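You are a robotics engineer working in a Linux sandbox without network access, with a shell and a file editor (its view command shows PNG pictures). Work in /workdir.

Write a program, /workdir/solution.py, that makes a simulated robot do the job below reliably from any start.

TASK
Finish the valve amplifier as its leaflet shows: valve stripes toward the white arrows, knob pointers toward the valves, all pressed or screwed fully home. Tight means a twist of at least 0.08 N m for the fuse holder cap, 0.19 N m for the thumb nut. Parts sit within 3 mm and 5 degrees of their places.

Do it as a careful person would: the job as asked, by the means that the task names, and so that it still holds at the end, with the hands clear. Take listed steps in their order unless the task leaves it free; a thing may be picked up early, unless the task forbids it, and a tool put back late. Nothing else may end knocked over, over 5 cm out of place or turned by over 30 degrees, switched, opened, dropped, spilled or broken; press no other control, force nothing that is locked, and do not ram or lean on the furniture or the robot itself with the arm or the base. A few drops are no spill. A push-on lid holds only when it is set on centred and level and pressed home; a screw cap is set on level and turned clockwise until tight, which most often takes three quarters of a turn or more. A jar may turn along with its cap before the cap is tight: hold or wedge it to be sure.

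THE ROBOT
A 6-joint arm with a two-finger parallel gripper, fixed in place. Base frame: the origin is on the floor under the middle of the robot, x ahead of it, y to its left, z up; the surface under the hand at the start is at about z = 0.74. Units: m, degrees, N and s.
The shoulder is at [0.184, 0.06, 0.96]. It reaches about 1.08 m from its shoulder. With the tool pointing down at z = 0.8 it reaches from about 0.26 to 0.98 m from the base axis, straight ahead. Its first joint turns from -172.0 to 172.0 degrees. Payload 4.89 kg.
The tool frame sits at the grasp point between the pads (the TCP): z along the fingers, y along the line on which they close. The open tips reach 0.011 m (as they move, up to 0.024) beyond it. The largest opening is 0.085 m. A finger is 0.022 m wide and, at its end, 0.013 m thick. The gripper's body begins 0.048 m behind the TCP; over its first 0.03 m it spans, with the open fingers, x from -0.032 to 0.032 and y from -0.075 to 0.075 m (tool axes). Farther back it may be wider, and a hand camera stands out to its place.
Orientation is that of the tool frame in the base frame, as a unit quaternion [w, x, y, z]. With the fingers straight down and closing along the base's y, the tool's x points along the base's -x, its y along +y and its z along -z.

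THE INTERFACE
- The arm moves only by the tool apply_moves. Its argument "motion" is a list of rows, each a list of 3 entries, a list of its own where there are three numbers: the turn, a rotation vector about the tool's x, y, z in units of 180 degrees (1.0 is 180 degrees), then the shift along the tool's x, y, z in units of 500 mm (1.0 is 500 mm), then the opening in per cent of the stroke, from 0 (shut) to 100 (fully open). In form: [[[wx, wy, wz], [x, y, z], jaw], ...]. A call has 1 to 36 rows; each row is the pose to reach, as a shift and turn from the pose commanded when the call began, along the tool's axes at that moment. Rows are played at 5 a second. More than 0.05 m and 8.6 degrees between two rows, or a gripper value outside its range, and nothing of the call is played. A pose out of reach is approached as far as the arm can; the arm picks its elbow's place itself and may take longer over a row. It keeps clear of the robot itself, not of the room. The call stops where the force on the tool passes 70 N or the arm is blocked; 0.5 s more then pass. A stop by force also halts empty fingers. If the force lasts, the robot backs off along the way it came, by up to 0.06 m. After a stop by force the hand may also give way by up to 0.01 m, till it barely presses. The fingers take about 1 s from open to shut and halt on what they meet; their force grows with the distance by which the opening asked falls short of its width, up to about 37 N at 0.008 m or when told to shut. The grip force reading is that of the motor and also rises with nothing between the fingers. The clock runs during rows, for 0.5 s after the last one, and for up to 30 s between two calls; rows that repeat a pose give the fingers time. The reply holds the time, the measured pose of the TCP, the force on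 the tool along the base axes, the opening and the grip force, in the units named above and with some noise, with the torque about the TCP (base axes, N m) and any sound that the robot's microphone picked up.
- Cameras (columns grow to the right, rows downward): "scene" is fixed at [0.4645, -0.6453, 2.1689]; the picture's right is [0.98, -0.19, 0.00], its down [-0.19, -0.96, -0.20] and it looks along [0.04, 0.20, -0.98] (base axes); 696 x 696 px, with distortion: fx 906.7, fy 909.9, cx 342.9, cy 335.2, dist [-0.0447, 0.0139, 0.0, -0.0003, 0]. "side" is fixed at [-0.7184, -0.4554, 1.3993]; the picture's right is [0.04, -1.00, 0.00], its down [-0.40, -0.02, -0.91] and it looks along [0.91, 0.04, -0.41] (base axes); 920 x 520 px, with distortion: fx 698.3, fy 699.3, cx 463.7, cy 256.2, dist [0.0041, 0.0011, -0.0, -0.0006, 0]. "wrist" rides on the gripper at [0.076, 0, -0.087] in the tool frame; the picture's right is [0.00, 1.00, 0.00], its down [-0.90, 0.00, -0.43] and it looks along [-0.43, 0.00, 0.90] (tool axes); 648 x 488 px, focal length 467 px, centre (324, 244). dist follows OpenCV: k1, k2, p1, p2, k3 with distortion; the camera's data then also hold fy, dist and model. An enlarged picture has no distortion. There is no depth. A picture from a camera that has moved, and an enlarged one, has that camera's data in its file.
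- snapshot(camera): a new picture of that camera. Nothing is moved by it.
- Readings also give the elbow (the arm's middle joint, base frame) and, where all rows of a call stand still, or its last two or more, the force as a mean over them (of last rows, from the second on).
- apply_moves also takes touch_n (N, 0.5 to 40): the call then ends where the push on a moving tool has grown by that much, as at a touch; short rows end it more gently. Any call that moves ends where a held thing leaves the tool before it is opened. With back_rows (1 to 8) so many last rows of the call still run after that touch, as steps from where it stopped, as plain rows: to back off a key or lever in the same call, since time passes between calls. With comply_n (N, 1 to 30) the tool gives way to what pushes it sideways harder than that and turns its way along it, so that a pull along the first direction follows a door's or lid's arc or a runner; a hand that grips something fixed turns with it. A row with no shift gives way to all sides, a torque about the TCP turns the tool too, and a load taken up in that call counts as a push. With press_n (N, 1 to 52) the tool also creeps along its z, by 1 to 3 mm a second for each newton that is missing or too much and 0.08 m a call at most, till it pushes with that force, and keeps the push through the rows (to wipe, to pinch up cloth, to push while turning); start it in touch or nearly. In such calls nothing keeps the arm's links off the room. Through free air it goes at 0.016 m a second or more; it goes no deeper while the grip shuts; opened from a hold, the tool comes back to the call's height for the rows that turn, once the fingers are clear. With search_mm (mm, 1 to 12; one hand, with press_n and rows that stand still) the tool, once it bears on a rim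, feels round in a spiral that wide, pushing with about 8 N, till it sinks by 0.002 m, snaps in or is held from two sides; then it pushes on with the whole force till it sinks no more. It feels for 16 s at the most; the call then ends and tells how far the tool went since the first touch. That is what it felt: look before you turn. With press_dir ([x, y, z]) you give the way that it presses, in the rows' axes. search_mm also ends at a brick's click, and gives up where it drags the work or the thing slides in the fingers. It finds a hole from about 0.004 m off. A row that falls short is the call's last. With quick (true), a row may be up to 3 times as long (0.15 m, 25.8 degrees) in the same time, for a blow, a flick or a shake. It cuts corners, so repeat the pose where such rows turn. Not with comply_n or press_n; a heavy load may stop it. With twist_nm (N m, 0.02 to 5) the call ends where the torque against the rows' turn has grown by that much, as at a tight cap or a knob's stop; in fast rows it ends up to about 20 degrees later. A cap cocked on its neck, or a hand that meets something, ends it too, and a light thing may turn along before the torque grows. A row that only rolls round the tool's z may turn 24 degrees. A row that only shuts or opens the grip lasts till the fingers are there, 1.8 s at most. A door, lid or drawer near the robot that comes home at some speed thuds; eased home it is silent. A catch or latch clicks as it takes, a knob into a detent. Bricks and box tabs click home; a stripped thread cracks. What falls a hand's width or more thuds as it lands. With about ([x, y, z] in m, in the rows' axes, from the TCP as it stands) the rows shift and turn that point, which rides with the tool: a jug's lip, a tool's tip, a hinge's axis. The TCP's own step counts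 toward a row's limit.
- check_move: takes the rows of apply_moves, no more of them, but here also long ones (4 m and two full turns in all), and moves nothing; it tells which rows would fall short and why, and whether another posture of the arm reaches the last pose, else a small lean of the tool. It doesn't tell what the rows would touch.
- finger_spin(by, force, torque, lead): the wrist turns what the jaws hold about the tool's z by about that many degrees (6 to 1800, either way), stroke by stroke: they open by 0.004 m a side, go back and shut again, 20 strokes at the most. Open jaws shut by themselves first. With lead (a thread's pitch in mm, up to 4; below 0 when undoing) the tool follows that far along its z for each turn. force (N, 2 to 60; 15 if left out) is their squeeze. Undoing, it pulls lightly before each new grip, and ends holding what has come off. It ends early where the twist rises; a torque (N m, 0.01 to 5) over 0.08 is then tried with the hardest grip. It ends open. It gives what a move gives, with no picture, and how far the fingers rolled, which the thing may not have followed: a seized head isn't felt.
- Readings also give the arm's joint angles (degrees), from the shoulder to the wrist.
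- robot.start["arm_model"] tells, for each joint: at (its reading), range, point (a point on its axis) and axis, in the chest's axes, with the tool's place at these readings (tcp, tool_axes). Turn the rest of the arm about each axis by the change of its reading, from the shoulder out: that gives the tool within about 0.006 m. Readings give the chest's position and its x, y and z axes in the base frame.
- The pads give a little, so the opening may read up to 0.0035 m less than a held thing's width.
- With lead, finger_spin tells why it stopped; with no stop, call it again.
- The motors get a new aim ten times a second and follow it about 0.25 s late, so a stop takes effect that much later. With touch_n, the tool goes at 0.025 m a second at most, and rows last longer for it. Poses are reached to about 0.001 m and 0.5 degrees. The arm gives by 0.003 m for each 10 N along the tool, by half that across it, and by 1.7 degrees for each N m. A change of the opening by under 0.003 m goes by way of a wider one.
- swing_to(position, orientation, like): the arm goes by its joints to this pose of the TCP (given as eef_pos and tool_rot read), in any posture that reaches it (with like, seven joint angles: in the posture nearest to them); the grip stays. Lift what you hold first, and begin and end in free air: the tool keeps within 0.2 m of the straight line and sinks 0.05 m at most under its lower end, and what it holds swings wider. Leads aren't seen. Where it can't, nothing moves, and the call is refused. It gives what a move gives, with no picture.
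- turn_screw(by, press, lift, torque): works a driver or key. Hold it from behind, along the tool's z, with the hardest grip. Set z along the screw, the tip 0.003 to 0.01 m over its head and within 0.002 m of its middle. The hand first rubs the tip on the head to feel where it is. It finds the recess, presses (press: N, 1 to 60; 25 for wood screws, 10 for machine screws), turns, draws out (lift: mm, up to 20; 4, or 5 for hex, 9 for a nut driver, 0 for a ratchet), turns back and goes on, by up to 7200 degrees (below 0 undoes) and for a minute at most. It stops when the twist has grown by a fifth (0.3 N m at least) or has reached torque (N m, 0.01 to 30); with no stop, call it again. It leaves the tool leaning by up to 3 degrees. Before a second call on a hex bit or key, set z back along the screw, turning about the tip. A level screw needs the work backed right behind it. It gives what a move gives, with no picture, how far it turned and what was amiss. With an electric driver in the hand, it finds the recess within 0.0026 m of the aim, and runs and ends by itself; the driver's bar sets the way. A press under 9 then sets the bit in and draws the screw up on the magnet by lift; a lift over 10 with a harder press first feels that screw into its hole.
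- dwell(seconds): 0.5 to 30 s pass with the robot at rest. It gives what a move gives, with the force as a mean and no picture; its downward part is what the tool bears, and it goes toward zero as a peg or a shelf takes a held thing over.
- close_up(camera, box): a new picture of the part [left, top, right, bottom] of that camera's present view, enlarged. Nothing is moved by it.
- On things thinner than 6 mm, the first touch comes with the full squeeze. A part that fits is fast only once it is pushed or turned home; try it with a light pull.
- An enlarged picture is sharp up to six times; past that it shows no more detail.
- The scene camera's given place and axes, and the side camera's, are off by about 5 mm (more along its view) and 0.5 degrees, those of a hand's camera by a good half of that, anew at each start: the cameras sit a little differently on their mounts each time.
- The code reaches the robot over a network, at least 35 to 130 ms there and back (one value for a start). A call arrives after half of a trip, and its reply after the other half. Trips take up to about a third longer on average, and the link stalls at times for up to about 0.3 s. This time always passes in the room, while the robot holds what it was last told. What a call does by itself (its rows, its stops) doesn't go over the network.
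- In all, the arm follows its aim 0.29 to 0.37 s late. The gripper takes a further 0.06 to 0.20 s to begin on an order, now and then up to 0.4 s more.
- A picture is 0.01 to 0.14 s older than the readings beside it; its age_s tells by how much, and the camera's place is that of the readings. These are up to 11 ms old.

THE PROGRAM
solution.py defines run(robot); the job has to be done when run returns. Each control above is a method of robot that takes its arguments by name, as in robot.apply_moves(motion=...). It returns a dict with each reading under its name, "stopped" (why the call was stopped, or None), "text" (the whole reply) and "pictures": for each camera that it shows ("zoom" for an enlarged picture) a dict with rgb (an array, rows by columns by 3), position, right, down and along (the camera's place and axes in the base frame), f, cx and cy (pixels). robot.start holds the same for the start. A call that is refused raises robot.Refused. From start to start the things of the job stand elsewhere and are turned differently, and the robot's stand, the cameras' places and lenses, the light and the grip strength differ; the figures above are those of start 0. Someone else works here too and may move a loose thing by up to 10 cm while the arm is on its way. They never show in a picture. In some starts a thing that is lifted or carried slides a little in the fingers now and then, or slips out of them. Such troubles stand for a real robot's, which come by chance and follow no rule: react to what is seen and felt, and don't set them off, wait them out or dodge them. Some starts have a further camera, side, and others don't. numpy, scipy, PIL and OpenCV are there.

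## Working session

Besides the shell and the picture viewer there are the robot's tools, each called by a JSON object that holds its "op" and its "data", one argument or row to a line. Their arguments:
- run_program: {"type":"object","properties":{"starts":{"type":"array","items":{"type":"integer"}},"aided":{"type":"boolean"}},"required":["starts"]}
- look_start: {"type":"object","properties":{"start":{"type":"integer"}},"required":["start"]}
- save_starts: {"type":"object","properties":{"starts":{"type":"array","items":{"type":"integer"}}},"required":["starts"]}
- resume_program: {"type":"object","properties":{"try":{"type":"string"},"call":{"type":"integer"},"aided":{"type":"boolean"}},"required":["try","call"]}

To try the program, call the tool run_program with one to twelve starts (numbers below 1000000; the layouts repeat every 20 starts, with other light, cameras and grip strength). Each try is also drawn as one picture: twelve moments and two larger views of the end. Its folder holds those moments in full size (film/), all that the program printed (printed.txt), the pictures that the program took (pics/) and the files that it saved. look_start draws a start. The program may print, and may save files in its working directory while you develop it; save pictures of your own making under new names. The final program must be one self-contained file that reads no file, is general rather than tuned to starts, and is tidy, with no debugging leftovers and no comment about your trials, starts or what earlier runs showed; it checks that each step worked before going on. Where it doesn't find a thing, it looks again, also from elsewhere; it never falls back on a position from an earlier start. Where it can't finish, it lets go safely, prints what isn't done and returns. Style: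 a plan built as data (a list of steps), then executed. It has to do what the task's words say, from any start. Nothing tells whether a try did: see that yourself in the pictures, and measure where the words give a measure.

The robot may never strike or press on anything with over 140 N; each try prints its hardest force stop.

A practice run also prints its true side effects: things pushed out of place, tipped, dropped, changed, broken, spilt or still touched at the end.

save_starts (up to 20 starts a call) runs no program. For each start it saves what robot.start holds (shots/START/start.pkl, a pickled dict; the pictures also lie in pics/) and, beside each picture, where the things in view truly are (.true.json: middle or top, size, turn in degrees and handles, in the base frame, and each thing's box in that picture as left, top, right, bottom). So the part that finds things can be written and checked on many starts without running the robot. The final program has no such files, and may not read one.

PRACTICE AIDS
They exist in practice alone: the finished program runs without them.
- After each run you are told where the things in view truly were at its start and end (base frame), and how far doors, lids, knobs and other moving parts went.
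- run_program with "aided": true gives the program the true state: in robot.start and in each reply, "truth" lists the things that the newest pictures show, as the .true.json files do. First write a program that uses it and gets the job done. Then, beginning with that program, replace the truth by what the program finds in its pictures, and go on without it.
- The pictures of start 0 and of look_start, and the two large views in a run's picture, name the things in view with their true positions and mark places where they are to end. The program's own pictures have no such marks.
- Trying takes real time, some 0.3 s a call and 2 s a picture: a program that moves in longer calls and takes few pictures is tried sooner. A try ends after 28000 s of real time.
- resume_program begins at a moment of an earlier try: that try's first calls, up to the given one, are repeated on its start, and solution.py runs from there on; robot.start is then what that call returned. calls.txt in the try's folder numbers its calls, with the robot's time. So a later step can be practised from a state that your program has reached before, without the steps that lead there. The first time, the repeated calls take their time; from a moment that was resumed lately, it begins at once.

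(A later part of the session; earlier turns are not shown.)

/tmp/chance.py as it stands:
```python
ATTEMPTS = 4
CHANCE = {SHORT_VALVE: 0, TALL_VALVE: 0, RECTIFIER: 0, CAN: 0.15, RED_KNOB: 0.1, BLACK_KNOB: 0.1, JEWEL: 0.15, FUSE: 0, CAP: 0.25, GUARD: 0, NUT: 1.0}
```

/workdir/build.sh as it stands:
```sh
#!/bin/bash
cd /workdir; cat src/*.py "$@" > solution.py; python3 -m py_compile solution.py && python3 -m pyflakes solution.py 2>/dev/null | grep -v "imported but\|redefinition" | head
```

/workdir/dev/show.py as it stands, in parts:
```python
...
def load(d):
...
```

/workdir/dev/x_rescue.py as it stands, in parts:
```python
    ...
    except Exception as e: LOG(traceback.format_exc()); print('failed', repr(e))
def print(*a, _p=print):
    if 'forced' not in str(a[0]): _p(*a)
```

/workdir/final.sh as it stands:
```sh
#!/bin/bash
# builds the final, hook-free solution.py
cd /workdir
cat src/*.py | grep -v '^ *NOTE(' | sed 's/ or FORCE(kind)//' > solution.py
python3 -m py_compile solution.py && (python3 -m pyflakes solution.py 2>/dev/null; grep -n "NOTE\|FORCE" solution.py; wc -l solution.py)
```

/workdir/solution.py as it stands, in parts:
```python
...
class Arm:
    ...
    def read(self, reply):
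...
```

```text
                                    ~~~^^^^^^^^^^^^^^
  File "solution.py", line 2123, in SAY
    LOG(tag, 't', r['clock'], p, 'h %.1f' % wrap(bearing(a.axes[:, 1]) - 90 - (ch.yaw + 90 if ch is not None else 0)), 'F', a.force, 'Tz', r['wrist_torque'][2], 'w %.1f' % a.width, r['grip_force'], extra or '')
    ~~~^^^^^^^^^^^^^^^^^^^^^^^^^^^^^^^^^^^^^^^^^^^^^^^^^^^^^^^^^^^^^^^^^^^^^^^^^^^^^^^^^^^^^^^^^^^^^^^^^^^^^^^^^^^^^^^^^^^^^^^^^^^^^^^^^^^^^^^^^^^^^^^^^^^^^^^^^^^^^^^^^^^^^^^^^^^^^^^^^^^^^^^^^^^^^^^^^^^^^^^^^^^
  File "solution.py", line 2108, in LOG
    def LOG(*a): print(*a, file=_log, flush=True)
                 ~~~~~^^^^^^^^^^^^^^^^^^^^^^^^^^^
TypeError: print() got an unexpected keyword argument 'file'

During handling of the above exception, another exception occurred:

Traceback (most recent call last):
  File "solution.py", line 2196, in run
    except Exception as e: LOG(traceback.format_exc()); print('failed', repr(e))
                           ~~~^^^^^^^^^^^^^^^^^^^^^^^^
  File "solution.py", line 2108, in LOG
    def LOG(*a): print(*a, file=_log, flush=True)
                 ~~~~~^^^^^^^^^^^^^^^^^^^^^^^^^^^
TypeError: print() got an unexpected keyword argument 'file'

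start 129: the program crashed; ended at 0 s after 0 calls; force stops 0; side effects: none; picture: runs/027_start129/film.png
truly, at the start (base frame, m): amplifier chassis middle [0.483, -0.394, 0.841], turned -134.0 degrees; fuse middle [0.54, -0.119, 0.76], turned -130.0 degrees; valve guard middle [0.839, -0.219, 0.747], turned -56.0 degrees; short preamp valve middle [0.58, -0.153, 0.785], turned -115.0 degrees; valve shield can middle [0.396, -0.644, 0.782], turned -130.0 degrees; short preamp valve middle [0.666, -0.224, 0.785], turned -150.0 degrees; valve shield can middle [0.369, -0.756, 0.782], turned -148.0 degrees; tall power valve middle [0.623, -0.189, 0.796], turned -155.0 degrees; tall power valve middle [0.752, -0.296, 0.796], turned -120.0 degrees; bulbous rectifier valve middle [0.709, -0.26, 0.802], turned -100.0 degrees; pointer knob middle [0.225, -0.489, 0.749], turned -114.0 degrees; pointer knob middle [0.247, -0.439, 0.749], turned 167.0 degrees; pointer knob middle [0.285, -0.407, 0.749], turned -105.0 degrees; pointer knob middle [0.264, -0.635, 0.749], turned -86.0 degrees; lamp jewel middle [0.317, -0.525, 0.75], turned -129.0 degrees; fuse holder cap middle [0.31, -0.608, 0.755], turned -108.0 degrees
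truly, at the end (base frame, m): amplifier chassis middle [0.483, -0.394, 0.841], turned -134.0 degrees; fuse middle [0.54, -0.119, 0.76], turned -130.0 degrees; valve guard middle [0.839, -0.219, 0.747], turned -56.0 degrees; short preamp valve middle [0.58, -0.153, 0.785], turned -115.0 degrees; valve shield can middle [0.396, -0.644, 0.782], turned -130.0 degrees; short preamp valve middle [0.666, -0.224, 0.785], turned -150.0 degrees; valve shield can middle [0.369, -0.756, 0.782], turned -148.0 degrees; tall power valve middle [0.623, -0.189, 0.796], turned -155.0 degrees; tall power valve middle [0.752, -0.296, 0.796], turned -120.0 degrees; bulbous rectifier valve middle [0.709, -0.26, 0.802], turned -100.0 degrees; pointer knob middle [0.225, -0.489, 0.749], turned -114.0 degrees; pointer knob middle [0.247, -0.439, 0.749], turned 167.0 degrees; pointer knob middle [0.285, -0.407, 0.749], turned -105.0 degrees; pointer knob middle [0.264, -0.635, 0.749], turned -86.0 degrees; lamp jewel middle [0.317, -0.525, 0.75], turned -129.0 degrees; fuse holder cap middle [0.31, -0.608, 0.755], turned -108.0 degrees
Traceback (most recent call last):
  File "solution.py", line 2195, in run
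    try: _run(robot)
         ~~~~^^^^^^^
  File "solution.py", line 2180, in run
    f = Rescuer(robot); f.bench.survey(); out = []
  File "solution.py", line 1465, in __init__
    self.arm = Arm(robot)
               ~~~^^^^^^^
  File "solution.py", line 913, in __init__
    self.read(robot.start)
    ~~~~~~~~~^^^^^^^^^^^^^
  File "solution.py", line 2128, in _read
    if new and not _G.get('quiet'): SAY(self, _who())
                                    ~~~^^^^^^^^^^^^^^
  File "solution.py", line 2123, in SAY
    LOG(tag, 't', r['clock'], p, 'h %.1f' % wrap(bearing(a.axes[:, 1]) - 90 - (ch.yaw + 90 if ch is not None else 0)), 'F', a.force, 'Tz', r['wrist_torque'][2], 'w %.1f' % a.width, r['grip_force'], extra or '')
    ~~~^^^^^^^^^^^^^^^^^^^^^^^^^^^^^^^^^^^^^^^^^^^^^^^^^^^^^^^^^^^^^^^^^^^^^^^^^^^^^^^^^^^^^^^^^^^^^^^^^^^^^^^^^^^^^^^^^^^^^^^^^^^^^^^^^^^^^^^^^^^^^^^^^^^^^^^^^^^^^^^^^^^^^^^^^^^^^^^^^^^^^^^^^^^^^^^^^^^^^^^^^^^
  File "solution.py", line 2108, in LOG
    def LOG(*a): print(*a, file=_log, flush=True)
                 ~~~~~^^^^^^^^^^^^^^^^^^^^^^^^^^^
TypeError: print() got an unexpected keyword argument 'file'

During handling of the above exception, another exception occurred:

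Traceback (most recent call last):
  File "solution.py", line 2196, in run
    except Exception as e: LOG(traceback.format_exc()); print('failed', repr(e))
                           ~~~^^^^^^^^^^^^^^^^^^^^^^^^
  File "solution.py", line 2108, in LOG
    def LOG(*a): print(*a, file=_log, flush=True)
                 ~~~~~^^^^^^^^^^^^^^^^^^^^^^^^^^^
TypeError: print() got an unexpected keyword argument 'file'

start 130: the program crashed; ended at 0 s after 0 calls; force stops 0; side effects: none; picture: runs/027_start130/film.png
truly, at the start (base frame, m): amplifier chassis middle [0.476, -0.328, 0.841], turned -138.0 degrees; fuse middle [0.569, -0.076, 0.76], turned -134.0 degrees; valve guard middle [0.762, -0.097, 0.747], turned -40.0 degrees; short preamp valve middle [0.606, -0.113, 0.785], turned -119.0 degrees; valve shield can middle [0.415, -0.631, 0.782], turned -151.0 degrees; short preamp valve middle [0.687, -0.191, 0.785], turned -154.0 degrees; valve shield can middle [0.281, -0.694, 0.782], turned -157.0 degrees; tall power valve middle [0.646, -0.152, 0.796], turned -159.0 degrees; tall power valve middle [0.767, -0.269, 0.796], turned -124.0 degrees; bulbous rectifier valve middle [0.727, -0.23, 0.802], turned -104.0 degrees; pointer knob middle [0.282, -0.443, 0.749], turned -133.0 degrees; pointer knob middle [0.217, -0.492, 0.749], turned 164.0 degrees; pointer knob middle [0.399, -0.554, 0.749], turned -140.0 degrees; pointer knob middle [0.302, -0.503, 0.749], turned -73.0 degrees; lamp jewel middle [0.465, -0.562, 0.75], turned -134.0 degrees; fuse holder cap middle [0.367, -0.602, 0.755], turned -169.0 degrees
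truly, at the end (base frame, m): amplifier chassis middle [0.476, -0.328, 0.841], turned -138.0 degrees; fuse middle [0.569, -0.076, 0.76], turned -134.0 degrees; valve guard middle [0.762, -0.097, 0.747], turned -40.0 degrees; short preamp valve middle [0.606, -0.113, 0.785], turned -119.0 degrees; valve shield can middle [0.415, -0.631, 0.782], turned -151.0 degrees; short preamp valve middle [0.687, -0.191, 0.785], turned -154.0 degrees; valve shield can middle [0.281, -0.694, 0.782], turned -157.0 degrees; tall power valve middle [0.646, -0.152, 0.796], turned -159.0 degrees; tall power valve middle [0.767, -0.269, 0.796], turned -124.0 degrees; bulbous rectifier valve middle [0.727, -0.23, 0.802], turned -104.0 degrees; pointer knob middle [0.282, -0.443, 0.749], turned -133.0 degrees; pointer knob middle [0.217, -0.492, 0.749], turned 164.0 degrees; pointer knob middle [0.399, -0.554, 0.749], turned -140.0 degrees; pointer knob middle [0.302, -0.503, 0.749], turned -73.0 degrees; lamp jewel middle [0.465, -0.562, 0.75], turned -134.0 degrees; fuse holder cap middle [0.367, -0.602, 0.755], turned -169.0 degrees
Traceback (most recent call last):
  File "solution.py", line 2195, in run
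    try: _run(robot)
         ~~~~^^^^^^^
  File "solution.py", line 2180, in run
    f = Rescuer(robot); f.bench.survey(); out = []
  File "solution.py", line 1465, in __init__
    self.arm = Arm(robot)
               ~~~^^^^^^^
  File "solution.py", line 913, in __init__
    self.read(robot.start)
    ~~~~~~~~~^^^^^^^^^^^^^
  File "solution.py", line 2128, in _read
    if new and not _G.get('quiet'): SAY(self, _who())
                                    ~~~^^^^^^^^^^^^^^
  File "solution.py", line 2123, in SAY
    LOG(tag, 't', r['clock'], p, 'h %.1f' % wrap(bearing(a.axes[:, 1]) - 90 - (ch.yaw + 90 if ch is not None else 0)), 'F', a.force, 'Tz', r['wrist_torque'][2], 'w %.1f' % a.width, r['grip_force'], extra or '')
    ~~~^^^^^^^^^^^^^^^^^^^^^^^^^^^^^^^^^^^^^^^^^^^^^^^^^^^^^^^^^^^^^^^^^^^^^^^^^^^^^^^^^^^^^^^^^^^^^^^^^^^^^^^^^^^^^^^^^^^^^^^^^^^^^^^^^^^^^^^^^^^^^^^^^^^^^^^^^^^^^^^^^^^^^^^^^^^^^^^^^^^^^^^^^^^^^^^^^^^^^^^^^^^
  File "solution.py", line 2108, in LOG
    def LOG(*a): print(*a, file=_log, flush=True)
                 ~~~~~^^^^^^^^^^^^^^^^^^^^^^^^^^^
TypeError: print() got an unexpected keyword argument 'file'

During handling of the above exception, another exception occurred:

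Traceback (most recent call last):
  File "solution.py", line 2196, in run
    except Exception as e: LOG(traceback.format_exc()); print('failed', repr(e))
                           ~~~^^^^^^^^^^^^^^^^^^^^^^^^
  File "solution.py", line 2108, in LOG
    def LOG(*a): print(*a, file=_log, flush=True)
                 ~~~~~^^^^^^^^^^^^^^^^^^^^^^^^^^^
TypeError: print() got an unexpected keyword argument 'file'

start 131: the program crashed; ended at 0 s after 0 calls; force stops 0; side effects: none; picture: runs/027_start131/film.png
truly, at the start (base frame, m): amplifier chassis middle [0.513, -0.4, 0.841], turned -140.0 degrees; fuse middle [0.619, -0.133, 0.76], turned -135.0 degrees; valve guard middle [0.814, -0.169, 0.747], turned -45.0 degrees; short preamp valve middle [0.656, -0.17, 0.785], turned -120.0 degrees; valve shield can middle [0.413, -0.637, 0.782], turned -149.0 degrees; short preamp valve middle [0.735, -0.249, 0.785], turned -155.0 degrees; valve shield can middle [0.294, -0.712, 0.782], turned -146.0 degrees; tall power valve middle [0.695, -0.209, 0.796], turned -160.0 degrees; tall power valve middle [0.813, -0.329, 0.796], turned -125.0 degrees; bulbous rectifier valve middle [0.774, -0.289, 0.802], turned -105.0 degrees; pointer knob middle [0.234, -0.475, 0.749], turned -151.0 degrees; pointer knob middle [0.173, -0.598, 0.749], turned -146.0 degrees; pointer knob middle [0.294, -0.383, 0.749], turned -96.0 degrees; pointer knob middle [0.164, -0.495, 0.749], turned -116.0 degrees; lamp jewel middle [0.324, -0.558, 0.75], turned -130.0 degrees; fuse holder cap middle [0.309, -0.642, 0.755], turned -116.0 degrees
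truly, at the end (base frame, m): amplifier chassis middle [0.513, -0.4, 0.841], turned -140.0 degrees; fuse middle [0.619, -0.133, 0.76], turned -135.0 degrees; valve guard middle [0.814, -0.169, 0.747], turned -45.0 degrees; short preamp valve middle [0.656, -0.17, 0.785], turned -120.0 degrees; valve shield can middle [0.413, -0.637, 0.782], turned -149.0 degrees; short preamp valve middle [0.735, -0.249, 0.785], turned -155.0 degrees; valve shield can middle [0.294, -0.712, 0.782], turned -146.0 degrees; tall power valve middle [0.695, -0.209, 0.796], turned -160.0 degrees; tall power valve middle [0.813, -0.329, 0.796], turned -125.0 degrees; bulbous rectifier valve middle [0.774, -0.289, 0.802], turned -105.0 degrees; pointer knob middle [0.234, -0.475, 0.749], turned -151.0 degrees; pointer knob middle [0.173, -0.598, 0.749], turned -146.0 degrees; pointer knob middle [0.294, -0.383, 0.749], turned -96.0 degrees; pointer knob middle [0.164, -0.495, 0.749], turned -116.0 degrees; lamp jewel middle [0.324, -0.558, 0.75], turned -130.0 degrees; fuse holder cap middle [0.309, -0.642, 0.755], turned -116.0 degrees
Traceback (most recent call last):
  File "solution.py", line 2195, in run
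    try: _run(robot)
         ~~~~^^^^^^^
  File "solution.py", line 2180, in run
    f = Rescuer(robot); f.bench.survey(); out = []
  File "solution.py", line 1465, in __init__
    self.arm = Arm(robot)
               ~~~^^^^^^^
  File "solution.py", line 913, in __init__
    self.read(robot.start)
    ~~~~~~~~~^^^^^^^^^^^^^
  File "solution.py", line 2128, in _read
    if new and not _G.get('quiet'): SAY(self, _who())
                                    ~~~^^^^^^^^^^^^^^
  File "solution.py", line 2123, in SAY
    LOG(tag, 't', r['clock'], p, 'h %.1f' % wrap(bearing(a.axes[:, 1]) - 90 - (ch.yaw + 90 if ch is not None else 0)), 'F', a.force, 'Tz', r['wrist_torque'][2], 'w %.1f' % a.width, r['grip_force'], extra or '')
    ~~~^^^^^^^^^^^^^^^^^^^^^^^^^^^^^^^^^^^^^^^^^^^^^^^^^^^^^^^^^^^^^^^^^^^^^^^^^^^^^^^^^^^^^^^^^^^^^^^^^^^^^^^^^^^^^^^^^^^^^^^^^^^^^^^^^^^^^^^^^^^^^^^^^^^^^^^^^^^^^^^^^^^^^^^^^^^^^^^^^^^^^^^^^^^^^^^^^^^^^^^^^^^
  File "solution.py", line 2108, in LOG
    def LOG(*a): print(*a, file=_log, flush=True)
                 ~~~~~^^^^^^^^^^^^^^^^^^^^^^^^^^^
TypeError: print() got an unexpected keyword argument 'file'

During handling of the above exception, another exception occurred:

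Traceback (most recent call last):
  File "solution.py", line 2196, in run
    except Exception as e: LOG(traceback.format_exc()); print('failed', repr(e))
                           ~~~^^^^^^^^^^^^^^^^^^^^^^^^
  File "solution.py", line 2108, in LOG
    def LOG(*a): print(*a, file=_log, flush=True)
                 ~~~~~^^^^^^^^^^^^^^^^^^^^^^^^^^^
TypeError: print() got an unexpected keyword argument 'file'
```

```bash
cd /workdir; python3 - <<'EOF'
s=open('dev/x_rescue.py').read()
s=s[:s.index('def print(*a')]
open('dev/x_rescue.py','w').write(s)
EOF
cat > dev/smoke.py <<'EOF'
import os,pickle,runpy,tempfile
os.chdir(tempfile.mkdtemp())
class Done(BaseException): pass
class R:
    class Refused(Exception): pass
    start=pickle.load(open('/workdir/shots/0/start.pkl','rb')); n=0
    def apply_moves(self,**k): return dict(self.start,text='',stopped=None)
    def snapshot(self,camera):
        self.n+=1
        if self.n>1: raise Done
        return self.start
try: runpy.run_path('/workdir/solution.py')['run'](R()); print('SMOKE: returned early!'); print(open('log.txt').read()[-1500:])
except Done: print('smoke ok')
EOF
echo 'python3 dev/smoke.py' >> build.sh; echo 'python3 dev/smoke.py' >> final.sh
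./build.sh dev/dbg.py dev/x_rescue.py /tmp/chance.py
```

```text
smoke ok
```

{"op": "run_program", "data": {
  "starts": [120,121,122,123,124,125,126,127,128,129,130,131],
  "aided": true
}}

```text
start 120: the program ran to its end; ended at 2101 s after 1082 calls; force stops 0; side effects: amp nut1 on the floor; picture: runs/028_start120/film.png
truly, at the start (base frame, m): amplifier chassis middle [0.527, -0.407, 0.841], turned -147.0 degrees; fuse middle [0.571, -0.081, 0.76], turned -133.0 degrees; valve guard middle [0.802, -0.134, 0.747], turned -41.0 degrees; short preamp valve middle [0.608, -0.117, 0.785], turned -118.0 degrees; valve shield can middle [0.42, -0.634, 0.782], turned -123.0 degrees; short preamp valve middle [0.69, -0.194, 0.785], turned -153.0 degrees; valve shield can middle [0.386, -0.705, 0.782], turned -139.0 degrees; tall power valve middle [0.649, -0.155, 0.796], turned -158.0 degrees; tall power valve middle [0.771, -0.271, 0.796], turned -123.0 degrees; bulbous rectifier valve middle [0.73, -0.232, 0.802], turned -103.0 degrees; pointer knob middle [0.305, -0.351, 0.749], turned -106.0 degrees; pointer knob middle [0.233, -0.644, 0.749], turned -138.0 degrees; pointer knob middle [0.232, -0.424, 0.749], turned -108.0 degrees; pointer knob middle [0.201, -0.57, 0.749], turned -71.0 degrees; lamp jewel middle [0.288, -0.406, 0.75], turned -127.0 degrees; fuse holder cap middle [0.292, -0.609, 0.755], turned -100.0 degrees
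truly, at the end (base frame, m): amplifier chassis middle [0.527, -0.407, 0.841], turned -147.0 degrees; fuse middle [0.38, -0.43, 0.821], turned -98.0 degrees; valve guard middle [0.524, -0.403, 0.922], turned 33.0 degrees; short preamp valve middle [0.611, -0.346, 0.842], turned -146.0 degrees; valve shield can middle [0.56, -0.549, 0.759], turned -86.0 degrees; short preamp valve middle [0.568, -0.375, 0.842], turned -147.0 degrees; valve shield can middle [0.611, -0.346, 0.844], turned -48.0 degrees; tall power valve middle [0.524, -0.403, 0.853], turned -147.0 degrees; tall power valve middle [0.481, -0.432, 0.853], turned -147.0 degrees; bulbous rectifier valve middle [0.437, -0.46, 0.859], turned -147.0 degrees; pointer knob middle [0.471, -0.37, 0.815], turned -145.0 degrees; pointer knob middle [0.558, -0.313, 0.815], turned -146.0 degrees; pointer knob middle [0.515, -0.341, 0.815], turned -146.0 degrees; pointer knob middle [0.602, -0.284, 0.815], turned -146.0 degrees; lamp jewel middle [0.424, -0.401, 0.812], turned -109.0 degrees; fuse holder cap middle [0.38, -0.43, 0.827], turned 130.0 degrees
shield can: forced drop
shield can: there is no room to take the fallen shield can
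shield can: there is no room to take the fallen shield can
shield can: there is no room to take the fallen shield can
thumb nut: forced drop
thumb nut: the fingers met something beside the thumb nut
thumb nut: the part slipped out of the fingers
thumb nut: the arm was stopped on its way: out of reach, approached as far as the arm can: row 6 (row 6: the arm would meet the robot's body; short by 0.008 m and 4.0 degrees)
thumb nut: the arm was stopped on its way: out of reach, approached as far as the arm can: row 6 (row 6: the arm would meet the robot's body; short by 0.005 m and 2.0 degrees)
thumb nut: the arm was stopped on its way: out of reach, approached as far as the arm can: row 6 (row 6: the arm would meet the robot's body; short by 0.004 m and 2.0 degrees)
thumb nut: the arm was stopped on its way: out of reach, approached as far as the arm can: row 6 (row 6: the arm would meet the robot's body; short by 0.004 m and 2.0 degrees)
thumb nut: the arm was stopped on its way: out of reach, approached as far as the arm can: row 7 (row 7: the arm would meet the robot's body; short by 0.019 m and 9.0 degrees)
['shield can x1 FAILED', 'thumb nut x1 FAILED', 'thumb nut x0 FAILED']

start 121: the program ran to its end; ended at 2153 s after 1036 calls; force stops 0; side effects: none; picture: runs/028_start121/film.png
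truly, at the start (base frame, m): amplifier chassis middle [0.479, -0.37, 0.841], turned -128.0 degrees; fuse middle [0.565, -0.114, 0.76], turned -133.0 degrees; valve guard middle [0.808, -0.141, 0.747], turned -49.0 degrees; short preamp valve middle [0.603, -0.15, 0.785], turned -118.0 degrees; valve shield can middle [0.43, -0.686, 0.782], turned -146.0 degrees; short preamp valve middle [0.685, -0.226, 0.785], turned -153.0 degrees; valve shield can middle [0.364, -0.621, 0.782], turned -132.0 degrees; tall power valve middle [0.644, -0.188, 0.796], turned -158.0 degrees; tall power valve middle [0.767, -0.302, 0.796], turned -123.0 degrees; bulbous rectifier valve middle [0.726, -0.264, 0.802], turned -103.0 degrees; pointer knob middle [0.222, -0.425, 0.749], turned -105.0 degrees; pointer knob middle [0.158, -0.521, 0.749], turned -167.0 degrees; pointer knob middle [0.267, -0.531, 0.749], turned -114.0 degrees; pointer knob middle [0.201, -0.488, 0.749], turned -127.0 degrees; lamp jewel middle [0.304, -0.561, 0.75], turned -153.0 degrees; fuse holder cap middle [0.233, -0.629, 0.755], turned -144.0 degrees
truly, at the end (base frame, m): amplifier chassis middle [0.479, -0.369, 0.841], turned -128.0 degrees; fuse middle [0.346, -0.437, 0.821], turned -91.0 degrees; valve guard middle [0.475, -0.365, 0.922], turned -128.0 degrees; short preamp valve middle [0.539, -0.284, 0.842], turned -129.0 degrees; valve shield can middle [0.539, -0.284, 0.844], turned -56.0 degrees; short preamp valve middle [0.507, -0.325, 0.842], turned -128.0 degrees; valve shield can middle [0.507, -0.325, 0.844], turned 173.0 degrees; tall power valve middle [0.475, -0.366, 0.853], turned -129.0 degrees; tall power valve middle [0.443, -0.407, 0.853], turned -128.0 degrees; bulbous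 rectifier valve middle [0.687, -0.302, 0.768], turned -26.0 degrees; pointer knob middle [0.51, -0.229, 0.815], turned -128.0 degrees; pointer knob middle [0.446, -0.311, 0.815], turned -128.0 degrees; pointer knob middle [0.478, -0.27, 0.815], turned -129.0 degrees; pointer knob middle [0.414, -0.352, 0.815], turned -128.0 degrees; lamp jewel middle [0.38, -0.396, 0.812], turned -113.0 degrees; fuse holder cap middle [0.347, -0.437, 0.827], turned 89.0 degrees
rectifier valve: the rectifier valve does not sit straight in the fingers
rectifier valve: there is no room to take the fallen rectifier valve
rectifier valve: there is no room to take the fallen rectifier valve
rectifier valve: the arm was stopped on its way: out of reach, approached as far as the arm can: row 21 (row 21: the arm would meet the robot's body; short by 0.005 m and 8.0 degrees)
red knob: the red knob is not where it was seen
thumb nut: forced drop
thumb nut: forced drop
['rectifier valve x0 FAILED', 'thumb nut x1 ok', 'thumb nut x1 ok']

start 122: the program ran to its end; ended at 15 s after 1 calls; force stops 0; side effects: none; picture: runs/028_start122/film.png
truly, at the start (base frame, m): amplifier chassis middle [0.474, -0.365, 0.841], turned -151.0 degrees; fuse middle [0.659, -0.169, 0.76], turned -134.0 degrees; valve guard middle [0.804, -0.163, 0.747], turned -37.0 degrees; short preamp valve middle [0.696, -0.205, 0.785], turned -119.0 degrees; valve shield can middle [0.398, -0.66, 0.782], turned -134.0 degrees; short preamp valve middle [0.777, -0.283, 0.785], turned -154.0 degrees; valve shield can middle [0.339, -0.711, 0.782], turned -118.0 degrees; tall power valve middle [0.737, -0.244, 0.796], turned -159.0 degrees; tall power valve middle [0.858, -0.36, 0.796],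 turned -124.0 degrees; bulbous rectifier valve middle [0.817, -0.321, 0.802], turned -104.0 degrees; pointer knob middle [0.219, -0.449, 0.749], turned -126.0 degrees; pointer knob middle [0.176, -0.477, 0.749], turned 171.0 degrees; pointer knob middle [0.266, -0.5, 0.749], turned -149.0 degrees; pointer knob middle [0.169, -0.542, 0.749], turned -108.0 degrees; lamp jewel middle [0.241, -0.536, 0.75], turned -116.0 degrees; fuse holder cap middle [0.28, -0.583, 0.755], turned -122.0 degrees
truly, at the end (base frame, m): amplifier chassis middle [0.474, -0.365, 0.841], turned -151.0 degrees; fuse middle [0.659, -0.169, 0.76], turned -134.0 degrees; valve guard middle [0.804, -0.163, 0.747], turned -37.0 degrees; short preamp valve middle [0.696, -0.205, 0.785], turned -119.0 degrees; valve shield can middle [0.398, -0.66, 0.782], turned -134.0 degrees; short preamp valve middle [0.777, -0.283, 0.785], turned -154.0 degrees; valve shield can middle [0.339, -0.711, 0.782], turned -118.0 degrees; tall power valve middle [0.737, -0.244, 0.796], turned -159.0 degrees; tall power valve middle [0.858, -0.36, 0.796], turned -124.0 degrees; bulbous rectifier valve middle [0.817, -0.321, 0.802], turned -104.0 degrees; pointer knob middle [0.219, -0.449, 0.749], turned -126.0 degrees; pointer knob middle [0.176, -0.477, 0.749], turned 171.0 degrees; pointer knob middle [0.266, -0.5, 0.749], turned -149.0 degrees; pointer knob middle [0.169, -0.542, 0.749], turned -108.0 degrees; lamp jewel middle [0.241, -0.536, 0.75], turned -116.0 degrees; fuse holder cap middle [0.28, -0.583, 0.755], turned -122.0 degrees
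failed Trouble("the arm was stopped on its way: out of reach, approached as far as the arm can: row 20 (row 20: the arm can't take that pose from this posture; short by 0.008 m and 3.0 degrees)")

start 123: the program ran to its end; ended at 2388 s after 1020 calls; force stops 0; side effects: amp fuse cap on the floor; picture: runs/028_start123/film.png
truly, at the start (base frame, m): amplifier chassis middle [0.539, -0.305, 0.841], turned -97.0 degrees; fuse middle [0.48, -0.045, 0.76], turned -93.0 degrees; valve guard middle [0.549, 0.069, 0.747], turned -4.0 degrees; short preamp valve middle [0.532, -0.048, 0.785], turned -78.0 degrees; valve shield can middle [0.581, -0.643, 0.782], turned -94.0 degrees; short preamp valve middle [0.644, -0.053, 0.785], turned -113.0 degrees; valve shield can middle [0.695, -0.551, 0.782], turned -117.0 degrees; tall power valve middle [0.588, -0.05, 0.796], turned -118.0 degrees; tall power valve middle [0.756, -0.059, 0.796], turned -83.0 degrees; bulbous rectifier valve middle [0.7, -0.056, 0.802], turned -63.0 degrees; pointer knob middle [0.522, -0.631, 0.749], turned -57.0 degrees; pointer knob middle [0.394, -0.524, 0.749], turned -93.0 degrees; pointer knob middle [0.44, -0.591, 0.749], turned -103.0 degrees; pointer knob middle [0.414, -0.659, 0.749], turned -52.0 degrees; lamp jewel middle [0.507, -0.566, 0.75], turned -63.0 degrees; fuse holder cap middle [0.521, -0.688, 0.755], turned -109.0 degrees
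truly, at the end (base frame, m): amplifier chassis middle [0.539, -0.305, 0.841], turned -97.0 degrees; fuse middle [0.461, -0.431, 0.821], turned -60.0 degrees; valve guard middle [0.534, -0.304, 0.922], turned -97.0 degrees; short preamp valve middle [0.547, -0.201, 0.842], turned -96.0 degrees; valve shield can middle [0.541, -0.252, 0.844], turned -149.0 degrees; short preamp valve middle [0.541, -0.252, 0.842], turned -97.0 degrees; valve shield can middle [0.547, -0.201, 0.844], turned -26.0 degrees; tall power valve middle [0.534, -0.304, 0.852], turned -97.0 degrees; tall power valve middle [0.528, -0.356, 0.853], turned -98.0 degrees; bulbous rectifier valve middle [0.521, -0.407, 0.859], turned -94.0 degrees; pointer knob middle [0.475, -0.323, 0.815], turned -98.0 degrees; pointer knob middle [0.481, -0.271, 0.815], turned -97.0 degrees; pointer knob middle [0.488, -0.22, 0.815], turned -96.0 degrees; pointer knob middle [0.494, -0.168, 0.815], turned -96.0 degrees; lamp jewel middle [0.498, -0.683, 0.75], turned 0.0 degrees; fuse holder cap middle [0.348, -0.168, 0.011], turned 70.0 degrees
red knob: forced drop
lamp jewel: the lamp jewel is not where it was seen
lamp jewel: forced drop
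lamp jewel: there is no room to take the fallen lamp jewel
lamp jewel: there is no room to take the fallen lamp jewel
fuse holder cap: forced drop
fuse holder cap: no fuse holder cap was found
fuse holder cap: no fuse holder cap was found
fuse holder cap: no fuse holder cap was found
thumb nut: forced drop
thumb nut: forced drop
['red knob x1 ok', 'lamp jewel x1 FAILED', 'fuse holder cap x1 FAILED', 'thumb nut x1 ok', 'thumb nut x1 ok']

start 124: the program ran to its end; ended at 1949 s after 988 calls; force stops 0; side effects: none; picture: runs/028_start124/film.png
truly, at the start (base frame, m): amplifier chassis middle [0.541, -0.396, 0.841], turned -135.0 degrees; fuse middle [0.596, -0.121, 0.76], turned -134.0 degrees; valve guard middle [0.779, -0.186, 0.747], turned -46.0 degrees; short preamp valve middle [0.634, -0.158, 0.785], turned -119.0 degrees; valve shield can middle [0.409, -0.658, 0.782], turned -145.0 degrees; short preamp valve middle [0.714, -0.236, 0.785], turned -154.0 degrees; valve shield can middle [0.396, -0.738, 0.782], turned -101.0 degrees; tall power valve middle [0.674, -0.197, 0.796], turned -159.0 degrees; tall power valve middle [0.794, -0.314, 0.796], turned -124.0 degrees; bulbous rectifier valve middle [0.754, -0.275, 0.802], turned -104.0 degrees; pointer knob middle [0.333, -0.405, 0.749], turned -88.0 degrees; pointer knob middle [0.349, -0.508, 0.749], turned -145.0 degrees; pointer knob middle [0.244, -0.42, 0.749], turned -155.0 degrees; pointer knob middle [0.216, -0.491, 0.749], turned -124.0 degrees; lamp jewel middle [0.287, -0.581, 0.75], turned -160.0 degrees; fuse holder cap middle [0.241, -0.645, 0.755], turned -155.0 degrees
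truly, at the end (base frame, m): amplifier chassis middle [0.541, -0.396, 0.841], turned -135.0 degrees; fuse middle [0.402, -0.448, 0.821], turned -100.0 degrees; valve guard middle [0.538, -0.392, 0.922], turned -135.0 degrees; short preamp valve middle [0.611, -0.319, 0.841], turned -135.0 degrees; valve shield can middle [0.574, -0.356, 0.844], turned 159.0 degrees; short preamp valve middle [0.574, -0.356, 0.842], turned -135.0 degrees; valve shield can middle [0.611, -0.319, 0.844], turned -11.0 degrees; tall power valve middle [0.538, -0.393, 0.853], turned -135.0 degrees; tall power valve middle [0.501, -0.429, 0.853], turned -135.0 degrees; bulbous rectifier valve middle [0.464, -0.466, 0.859], turned -134.0 degrees; pointer knob middle [0.479, -0.371, 0.815], turned -135.0 degrees; pointer knob middle [0.516, -0.334, 0.815], turned -136.0 degrees; pointer knob middle [0.552, -0.297, 0.815], turned -136.0 degrees; pointer knob middle [0.589, -0.26, 0.815], turned -135.0 degrees; lamp jewel middle [0.439, -0.41, 0.812], turned -134.0 degrees; fuse holder cap middle [0.402, -0.448, 0.827], turned 78.0 degrees
red knob: forced drop
fuse holder cap: forced drop
thumb nut: forced drop
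thumb nut: forced drop
['red knob x1 ok', 'fuse holder cap x1 ok', 'thumb nut x1 ok', 'thumb nut x1 ok']

start 125: the program ran to its end; ended at 2593 s after 1209 calls; force stops 0; side effects: none; picture: runs/028_start125/film.png
truly, at the start (base frame, m): amplifier chassis middle [0.487, -0.402, 0.841], turned -127.0 degrees; fuse middle [0.59, -0.12, 0.76], turned -132.0 degrees; valve guard middle [0.792, -0.144, 0.747], turned -49.0 degrees; short preamp valve middle [0.628, -0.154, 0.785], turned -117.0 degrees; valve shield can middle [0.505, -0.616, 0.782], turned -122.0 degrees; short preamp valve middle [0.712, -0.229, 0.785], turned -152.0 degrees; valve shield can middle [0.403, -0.738, 0.782], turned -143.0 degrees; tall power valve middle [0.67, -0.191, 0.796], turned -157.0 degrees; tall power valve middle [0.796, -0.303, 0.796], turned -122.0 degrees; bulbous rectifier valve middle [0.754, -0.266, 0.802], turned -102.0 degrees; pointer knob middle [0.211, -0.471, 0.749], turned -100.0 degrees; pointer knob middle [0.151, -0.526, 0.749], turned -177.0 degrees; pointer knob middle [0.266, -0.498, 0.749], turned -127.0 degrees; pointer knob middle [0.181, -0.58, 0.749], turned -89.0 degrees; lamp jewel middle [0.394, -0.625, 0.75], turned -144.0 degrees; fuse holder cap middle [0.265, -0.602, 0.755], turned -146.0 degrees
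truly, at the end (base frame, m): amplifier chassis middle [0.487, -0.402, 0.841], turned -127.0 degrees; fuse middle [0.356, -0.473, 0.821], turned -110.0 degrees; valve guard middle [0.481, -0.399, 0.922], turned -127.0 degrees; short preamp valve middle [0.545, -0.316, 0.842], turned -127.0 degrees; valve shield can middle [0.514, -0.357, 0.844], turned -177.0 degrees; short preamp valve middle [0.514, -0.357, 0.842], turned -127.0 degrees; valve shield can middle [0.545, -0.316, 0.844], turned -54.0 degrees; tall power valve middle [0.483, -0.399, 0.853], turned -127.0 degrees; tall power valve middle [0.451, -0.44, 0.853], turned -127.0 degrees; bulbous rectifier valve middle [0.42, -0.482, 0.859], turned -126.0 degrees; pointer knob middle [0.421, -0.386, 0.815], turned -127.0 degrees; pointer knob middle [0.112, -0.608, 0.749], turned 165.0 degrees; pointer knob middle [0.266, -0.498, 0.749], turned -127.0 degrees; pointer knob middle [0.515, -0.261, 0.815], turned -127.0 degrees; lamp jewel middle [0.388, -0.43, 0.812], turned 176.0 degrees; fuse holder cap middle [0.356, -0.473, 0.827], turned 87.0 degrees
black knob: the black knob is not where it was seen
black knob: the arm was stopped on its way: out of reach, approached as far as the arm can: row 29 (row 29: the arm would meet the robot's body; short by 0.004 m and 6.0 degrees)
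black knob: the arm was stopped on its way: out of reach, approached as far as the arm can: row 29 (row 29: the arm would meet the robot's body; short by 0.003 m and 5.0 degrees)
black knob: the arm was stopped on its way: out of reach, approached as far as the arm can: row 1 (row 1: the arm would meet the robot's body; short by 0.03 m and 0.0 degrees)
black knob: the arm was stopped on its way: out of reach, approached as far as the arm can: row 30 (row 30: the arm would meet the robot's body; short by 0.006 m and 9.0 degrees)
black knob: the arm was stopped on its way: out of reach, approached as far as the arm can: row 29 (row 29: the arm would meet the robot's body; short by 0.003 m and 6.0 degrees)
black knob: the arm was stopped on its way: out of reach, approached as far as the arm can: row 29 (row 29: the arm would meet the robot's body; short by 0.006 m and 10.0 degrees)
black knob: the arm was stopped on its way: out of reach, approached as far as the arm can: row 29 (row 29: the arm would meet the robot's body; short by 0.003 m and 4.0 degrees)
red knob: forced drop
fuse holder cap: forced drop
valve guard: the part slipped out of the fingers
thumb nut: forced drop
thumb nut: forced drop
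thumb nut: the part slipped out of the fingers
['black knob x0 FAILED', 'black knob x0 FAILED', 'red knob x1 ok', 'fuse holder cap x1 ok', 'thumb nut x1 ok', 'thumb nut x1 ok']

start 126: the program ran to its end; ended at 1777 s after 833 calls; force stops 0; side effects: none; picture: runs/028_start126/film.png
truly, at the start (base frame, m): amplifier chassis middle [0.456, -0.344, 0.841], turned -133.0 degrees; fuse middle [0.627, -0.123, 0.76], turned -137.0 degrees; valve guard middle [0.762, -0.118, 0.747], turned -43.0 degrees; short preamp valve middle [0.663, -0.161, 0.785], turned -122.0 degrees; valve shield can middle [0.318, -0.653, 0.782], turned -146.0 degrees; short preamp valve middle [0.739, -0.243, 0.785], turned -157.0 degrees; valve shield can middle [0.329, -0.744, 0.782], turned -160.0 degrees; tall power valve middle [0.701, -0.202, 0.796], turned -162.0 degrees; tall power valve middle [0.816, -0.324, 0.796], turned -127.0 degrees; bulbous rectifier valve middle [0.778, -0.284, 0.802], turned -107.0 degrees; pointer knob middle [0.218, -0.426, 0.749], turned -93.0 degrees; pointer knob middle [0.266, -0.469, 0.749], turned 160.0 degrees; pointer knob middle [0.305, -0.511, 0.749], turned -115.0 degrees; pointer knob middle [0.2, -0.542, 0.749], turned -113.0 degrees; lamp jewel middle [0.293, -0.561, 0.75], turned -137.0 degrees; fuse holder cap middle [0.374, -0.562, 0.755], turned -129.0 degrees
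truly, at the end (base frame, m): amplifier chassis middle [0.456, -0.344, 0.841], turned -133.0 degrees; fuse middle [0.319, -0.399, 0.821], turned -106.0 degrees; valve guard middle [0.452, -0.341, 0.922], turned -133.0 degrees; short preamp valve middle [0.524, -0.265, 0.842], turned -133.0 degrees; valve shield can middle [0.524, -0.265, 0.844], turned -56.0 degrees; short preamp valve middle [0.488, -0.303, 0.841], turned -133.0 degrees; valve shield can middle [0.488, -0.303, 0.844], turned 145.0 degrees; tall power valve middle [0.453, -0.34, 0.853], turned -134.0 degrees; tall power valve middle [0.417, -0.378, 0.853], turned -133.0 degrees; bulbous rectifier valve middle [0.381, -0.416, 0.859], turned -134.0 degrees; pointer knob middle [0.393, -0.32, 0.815], turned -133.0 degrees; pointer knob middle [0.465, -0.245, 0.815], turned -133.0 degrees; pointer knob middle [0.429, -0.282, 0.815], turned -134.0 degrees; pointer knob middle [0.501, -0.207, 0.815], turned -133.0 degrees; lamp jewel middle [0.355, -0.361, 0.812], turned -112.0 degrees; fuse holder cap middle [0.318, -0.399, 0.827], turned 28.0 degrees
red knob: forced drop
thumb nut: forced drop
thumb nut: forced drop
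['red knob x1 ok', 'thumb nut x1 ok', 'thumb nut x1 ok']

start 127: the program ran to its end; ended at 1703 s after 898 calls; force stops 0; side effects: none; picture: runs/028_start127/film.png
truly, at the start (base frame, m): amplifier chassis middle [0.5, -0.395, 0.841], turned -147.0 degrees; fuse middle [0.582, -0.114, 0.76], turned -137.0 degrees; valve guard middle [0.798, -0.153, 0.747], turned -53.0 degrees; short preamp valve middle [0.618, -0.152, 0.785], turned -122.0 degrees; valve shield can middle [0.312, -0.645, 0.782], turned -138.0 degrees; short preamp valve middle [0.695, -0.233, 0.785], turned -157.0 degrees; valve shield can middle [0.378, -0.68, 0.782], turned -128.0 degrees; tall power valve middle [0.657, -0.193, 0.796], turned -162.0 degrees; tall power valve middle [0.772, -0.315, 0.796], turned -127.0 degrees; bulbous rectifier valve middle [0.734, -0.274, 0.802], turned -107.0 degrees; pointer knob middle [0.22, -0.462, 0.749], turned -93.0 degrees; pointer knob middle [0.179, -0.54, 0.749], turned -161.0 degrees; pointer knob middle [0.282, -0.523, 0.749], turned -147.0 degrees; pointer knob middle [0.245, -0.579, 0.749], turned -106.0 degrees; lamp jewel middle [0.335, -0.564, 0.75], turned -140.0 degrees; fuse holder cap middle [0.271, -0.616, 0.755], turned -140.0 degrees
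truly, at the end (base frame, m): amplifier chassis middle [0.5, -0.395, 0.841], turned -147.0 degrees; fuse middle [0.353, -0.417, 0.821], turned -101.0 degrees; valve guard middle [0.497, -0.391, 0.922], turned 33.0 degrees; short preamp valve middle [0.584, -0.333, 0.841], turned -147.0 degrees; valve shield can middle [0.541, -0.362, 0.844], turned 167.0 degrees; short preamp valve middle [0.541, -0.362, 0.842], turned -147.0 degrees; valve shield can middle [0.584, -0.333, 0.844], turned -38.0 degrees; tall power valve middle [0.497, -0.39, 0.852], turned -147.0 degrees; tall power valve middle [0.454, -0.419, 0.853], turned -146.0 degrees; bulbous rectifier valve middle [0.41, -0.448, 0.859], turned -144.0 degrees; pointer knob middle [0.575, -0.272, 0.815], turned -147.0 degrees; pointer knob middle [0.531, -0.3, 0.815], turned -146.0 degrees; pointer knob middle [0.488, -0.329, 0.815], turned -147.0 degrees; pointer knob middle [0.444, -0.357, 0.815], turned -146.0 degrees; lamp jewel middle [0.397, -0.388, 0.812], turned 169.0 degrees; fuse holder cap middle [0.353, -0.417, 0.827], turned 94.0 degrees
thumb nut: forced drop
thumb nut: forced drop
thumb nut: there is no room to take the fallen thumb nut
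thumb nut: there is no room to take the fallen thumb nut
thumb nut: there is no room to take the fallen thumb nut
['thumb nut x1 ok', 'thumb nut x1 FAILED']

start 128: the program ran to its end; ended at 1823 s after 962 calls; force stops 0; side effects: amp knob3 on the floor; picture: runs/028_start128/film.png
truly, at the start (base frame, m): amplifier chassis middle [0.463, -0.331, 0.841], turned -141.0 degrees; fuse middle [0.618, -0.128, 0.76], turned -136.0 degrees; valve guard middle [0.767, -0.101, 0.747], turned -51.0 degrees; short preamp valve middle [0.654, -0.166, 0.785], turned -121.0 degrees; valve shield can middle [0.392, -0.643, 0.782], turned -127.0 degrees; short preamp valve middle [0.731, -0.247, 0.785], turned -156.0 degrees; valve shield can middle [0.333, -0.692, 0.782], turned -162.0 degrees; tall power valve middle [0.693, -0.206, 0.796], turned -161.0 degrees; tall power valve middle [0.808, -0.328, 0.796], turned -126.0 degrees; bulbous rectifier valve middle [0.77, -0.288, 0.802], turned -106.0 degrees; pointer knob middle [0.253, -0.465, 0.749], turned -107.0 degrees; pointer knob middle [0.202, -0.612, 0.749], turned -174.0 degrees; pointer knob middle [0.35, -0.59, 0.749], turned -125.0 degrees; pointer knob middle [0.175, -0.538, 0.749], turned -75.0 degrees; lamp jewel middle [0.299, -0.479, 0.75], turned -140.0 degrees; fuse holder cap middle [0.28, -0.666, 0.755], turned -115.0 degrees
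truly, at the end (base frame, m): amplifier chassis middle [0.463, -0.331, 0.841], turned -141.0 degrees; fuse middle [0.319, -0.368, 0.821], turned -101.0 degrees; valve guard middle [0.46, -0.327, 0.922], turned -141.0 degrees; short preamp valve middle [0.541, -0.261, 0.842], turned -141.0 degrees; valve shield can middle [0.5, -0.294, 0.844], turned -178.0 degrees; short preamp valve middle [0.5, -0.294, 0.842], turned -141.0 degrees; valve shield can middle [0.541, -0.261, 0.844], turned -37.0 degrees; tall power valve middle [0.46, -0.327, 0.852], turned -141.0 degrees; tall power valve middle [0.42, -0.36, 0.853], turned -140.0 degrees; bulbous rectifier valve middle [0.379, -0.392, 0.859], turned -142.0 degrees; pointer knob middle [0.525, -0.2, 0.815], turned -141.0 degrees; pointer knob middle [0.484, -0.233, 0.815], turned -141.0 degrees; pointer knob middle [0.444, -0.266, 0.815], turned -141.0 degrees; pointer knob middle [0.112, -0.243, 0.009], turned 134.0 degrees; lamp jewel middle [0.36, -0.334, 0.812], turned 155.0 degrees; fuse holder cap middle [0.319, -0.368, 0.827], turned 116.0 degrees
red knob: forced drop
red knob: no red knob was found
red knob: no red knob was found
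red knob: no red knob was found
red knob: no red knob was found
thumb nut: forced drop
thumb nut: forced drop
thumb nut: the part slipped out of the fingers
thumb nut: the arm was stopped on its way: out of reach, approached as far as the arm can: row 10 (row 10: the arm would meet the robot's body; short by 0.007 m and 3.0 degrees)
thumb nut: the arm was stopped on its way: out of reach, approached as far as the arm can: row 1 (row 1: the arm would meet the robot's body; short by 0.03 m and 0.0 degrees)
failed Trouble("the arm was stopped on its way: out of reach, approached as far as the arm can: row 1 (row 1: the arm would meet the robot's body; short by 0.029 m and 0.0 degrees)")

start 129: the program ran to its end; ended at 1687 s after 831 calls; force stops 0; side effects: none; picture: runs/028_start129/film.png
truly, at the start (base frame, m): amplifier chassis middle [0.483, -0.394, 0.841], turned -134.0 degrees; fuse middle [0.54, -0.119, 0.76], turned -130.0 degrees; valve guard middle [0.839, -0.219, 0.747], turned -56.0 degrees; short preamp valve middle [0.58, -0.153, 0.785], turned -115.0 degrees; valve shield can middle [0.396, -0.644, 0.782], turned -130.0 degrees; short preamp valve middle [0.666, -0.224, 0.785], turned -150.0 degrees; valve shield can middle [0.369, -0.756, 0.782], turned -148.0 degrees; tall power valve middle [0.623, -0.189, 0.796], turned -155.0 degrees; tall power valve middle [0.752, -0.296, 0.796], turned -120.0 degrees; bulbous rectifier valve middle [0.709, -0.26, 0.802], turned -100.0 degrees; pointer knob middle [0.225, -0.489, 0.749], turned -114.0 degrees; pointer knob middle [0.247, -0.439, 0.749], turned 167.0 degrees; pointer knob middle [0.285, -0.407, 0.749], turned -105.0 degrees; pointer knob middle [0.264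, -0.635, 0.749], turned -86.0 degrees; lamp jewel middle [0.317, -0.525, 0.75], turned -129.0 degrees; fuse holder cap middle [0.31, -0.608, 0.755], turned -108.0 degrees
truly, at the end (base frame, m): amplifier chassis middle [0.483, -0.394, 0.841], turned -134.0 degrees; fuse middle [0.345, -0.449, 0.821], turned -94.0 degrees; valve guard middle [0.48, -0.391, 0.922], turned -134.0 degrees; short preamp valve middle [0.551, -0.316, 0.842], turned -134.0 degrees; valve shield can middle [0.515, -0.353, 0.844], turned 170.0 degrees; short preamp valve middle [0.515, -0.353, 0.842], turned -135.0 degrees; valve shield can middle [0.551, -0.316, 0.844], turned -59.0 degrees; tall power valve middle [0.479, -0.391, 0.853], turned -134.0 degrees; tall power valve middle [0.443, -0.428, 0.852], turned -133.0 degrees; bulbous rectifier valve middle [0.407, -0.466, 0.859], turned -132.0 degrees; pointer knob middle [0.42, -0.37, 0.815], turned -134.0 degrees; pointer knob middle [0.492, -0.295, 0.815], turned -134.0 degrees; pointer knob middle [0.456, -0.333, 0.815], turned -134.0 degrees; pointer knob middle [0.528, -0.258, 0.815], turned -134.0 degrees; lamp jewel middle [0.381, -0.411, 0.812], turned -177.0 degrees; fuse holder cap middle [0.345, -0.449, 0.827], turned 99.0 degrees
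lamp jewel: forced drop
thumb nut: forced drop
thumb nut: forced drop
['lamp jewel x1 ok', 'thumb nut x1 ok', 'thumb nut x1 ok']

start 130: the program ran to its end; ended at 3134 s after 1384 calls; force stops 0; side effects: none; picture: runs/028_start130/film.png
truly, at the start (base frame, m): amplifier chassis middle [0.476, -0.328, 0.841], turned -138.0 degrees; fuse middle [0.569, -0.076, 0.76], turned -134.0 degrees; valve guard middle [0.762, -0.097, 0.747], turned -40.0 degrees; short preamp valve middle [0.606, -0.113, 0.785], turned -119.0 degrees; valve shield can middle [0.415, -0.631, 0.782], turned -151.0 degrees; short preamp valve middle [0.687, -0.191, 0.785], turned -154.0 degrees; valve shield can middle [0.281, -0.694, 0.782], turned -157.0 degrees; tall power valve middle [0.646, -0.152, 0.796], turned -159.0 degrees; tall power valve middle [0.767, -0.269, 0.796], turned -124.0 degrees; bulbous rectifier valve middle [0.727, -0.23, 0.802], turned -104.0 degrees; pointer knob middle [0.282, -0.443, 0.749], turned -133.0 degrees; pointer knob middle [0.217, -0.492, 0.749], turned 164.0 degrees; pointer knob middle [0.399, -0.554, 0.749], turned -140.0 degrees; pointer knob middle [0.302, -0.503, 0.749], turned -73.0 degrees; lamp jewel middle [0.465, -0.562, 0.75], turned -134.0 degrees; fuse holder cap middle [0.367, -0.602, 0.755], turned -169.0 degrees
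truly, at the end (base frame, m): amplifier chassis middle [0.476, -0.327, 0.841], turned -138.0 degrees; fuse middle [0.334, -0.372, 0.821], turned -99.0 degrees; valve guard middle [0.472, -0.324, 0.922], turned -138.0 degrees; short preamp valve middle [0.55, -0.254, 0.842], turned -138.0 degrees; valve shield can middle [0.415, -0.631, 0.782], turned -151.0 degrees; short preamp valve middle [0.511, -0.289, 0.842], turned -138.0 degrees; valve shield can middle [0.511, -0.289, 0.844], turned -150.0 degrees; tall power valve middle [0.473, -0.324, 0.852], turned -138.0 degrees; tall power valve middle [0.434, -0.359, 0.853], turned -137.0 degrees; bulbous rectifier valve middle [0.396, -0.394, 0.859], turned -136.0 degrees; pointer knob middle [0.415, -0.299, 0.815], turned -138.0 degrees; pointer knob middle [0.492, -0.229, 0.815], turned -138.0 degrees; pointer knob middle [0.454, -0.264, 0.815], turned -137.0 degrees; pointer knob middle [0.531, -0.194, 0.815], turned -138.0 degrees; lamp jewel middle [0.374, -0.337, 0.812], turned 126.0 degrees; fuse holder cap middle [0.335, -0.372, 0.827], turned 46.0 degrees
shield can: the part slipped out of the fingers
shield can: the shield can is not where it was seen
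shield can: the fingers missed the shield can
shield can: the part slipped out of the fingers
shield can: the part slipped out of the fingers
thumb nut: forced drop
thumb nut: forced drop
['shield can x0 FAILED', 'thumb nut x1 ok', 'thumb nut x1 ok']

start 131: the program ran to its end; ended at 2273 s after 1056 calls; force stops 0; side effects: none; picture: runs/028_start131/film.png
truly, at the start (base frame, m): amplifier chassis middle [0.513, -0.4, 0.841], turned -140.0 degrees; fuse middle [0.619, -0.133, 0.76], turned -135.0 degrees; valve guard middle [0.814, -0.169, 0.747], turned -45.0 degrees; short preamp valve middle [0.656, -0.17, 0.785], turned -120.0 degrees; valve shield can middle [0.413, -0.637, 0.782], turned -149.0 degrees; short preamp valve middle [0.735, -0.249, 0.785], turned -155.0 degrees; valve shield can middle [0.294, -0.712, 0.782], turned -146.0 degrees; tall power valve middle [0.695, -0.209, 0.796], turned -160.0 degrees; tall power valve middle [0.813, -0.329, 0.796], turned -125.0 degrees; bulbous rectifier valve middle [0.774, -0.289, 0.802], turned -105.0 degrees; pointer knob middle [0.234, -0.475, 0.749], turned -151.0 degrees; pointer knob middle [0.173, -0.598, 0.749], turned -146.0 degrees; pointer knob middle [0.294, -0.383, 0.749], turned -96.0 degrees; pointer knob middle [0.164, -0.495, 0.749], turned -116.0 degrees; lamp jewel middle [0.324, -0.558, 0.75], turned -130.0 degrees; fuse holder cap middle [0.309, -0.642, 0.755], turned -116.0 degrees
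truly, at the end (base frame, m): amplifier chassis middle [0.513, -0.399, 0.841], turned -140.0 degrees; fuse middle [0.369, -0.439, 0.821], turned -100.0 degrees; valve guard middle [0.51, -0.395, 0.922], turned -140.0 degrees; short preamp valve middle [0.589, -0.329, 0.842], turned -141.0 degrees; valve shield can middle [0.549, -0.362, 0.844], turned 166.0 degrees; short preamp valve middle [0.549, -0.362, 0.842], turned -139.0 degrees; valve shield can middle [0.589, -0.329, 0.844], turned -29.0 degrees; tall power valve middle [0.51, -0.396, 0.853], turned -140.0 degrees; tall power valve middle [0.47, -0.429, 0.853], turned -140.0 degrees; bulbous rectifier valve middle [0.43, -0.463, 0.859], turned -139.0 degrees; pointer knob middle [0.453, -0.369, 0.815], turned -140.0 degrees; pointer knob middle [0.533, -0.302, 0.815], turned -140.0 degrees; pointer knob middle [0.493, -0.335, 0.815], turned -140.0 degrees; pointer knob middle [0.572, -0.268, 0.815], turned -139.0 degrees; lamp jewel middle [0.324, -0.478, 0.75], turned -123.0 degrees; fuse holder cap middle [0.37, -0.439, 0.827], turned 120.0 degrees
shield can: forced drop
black knob: forced drop
lamp jewel: forced drop
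lamp jewel: the fingers met something beside the lamp jewel
lamp jewel: the lamp jewel is not where it was seen
lamp jewel: the lamp jewel is not where it was seen
valve guard: the guard is not where it was seen
thumb nut: forced drop
thumb nut: forced drop
['shield can x1 ok', 'black knob x1 ok', 'lamp jewel x1 FAILED', 'thumb nut x1 ok', 'thumb nut x1 ok']
```

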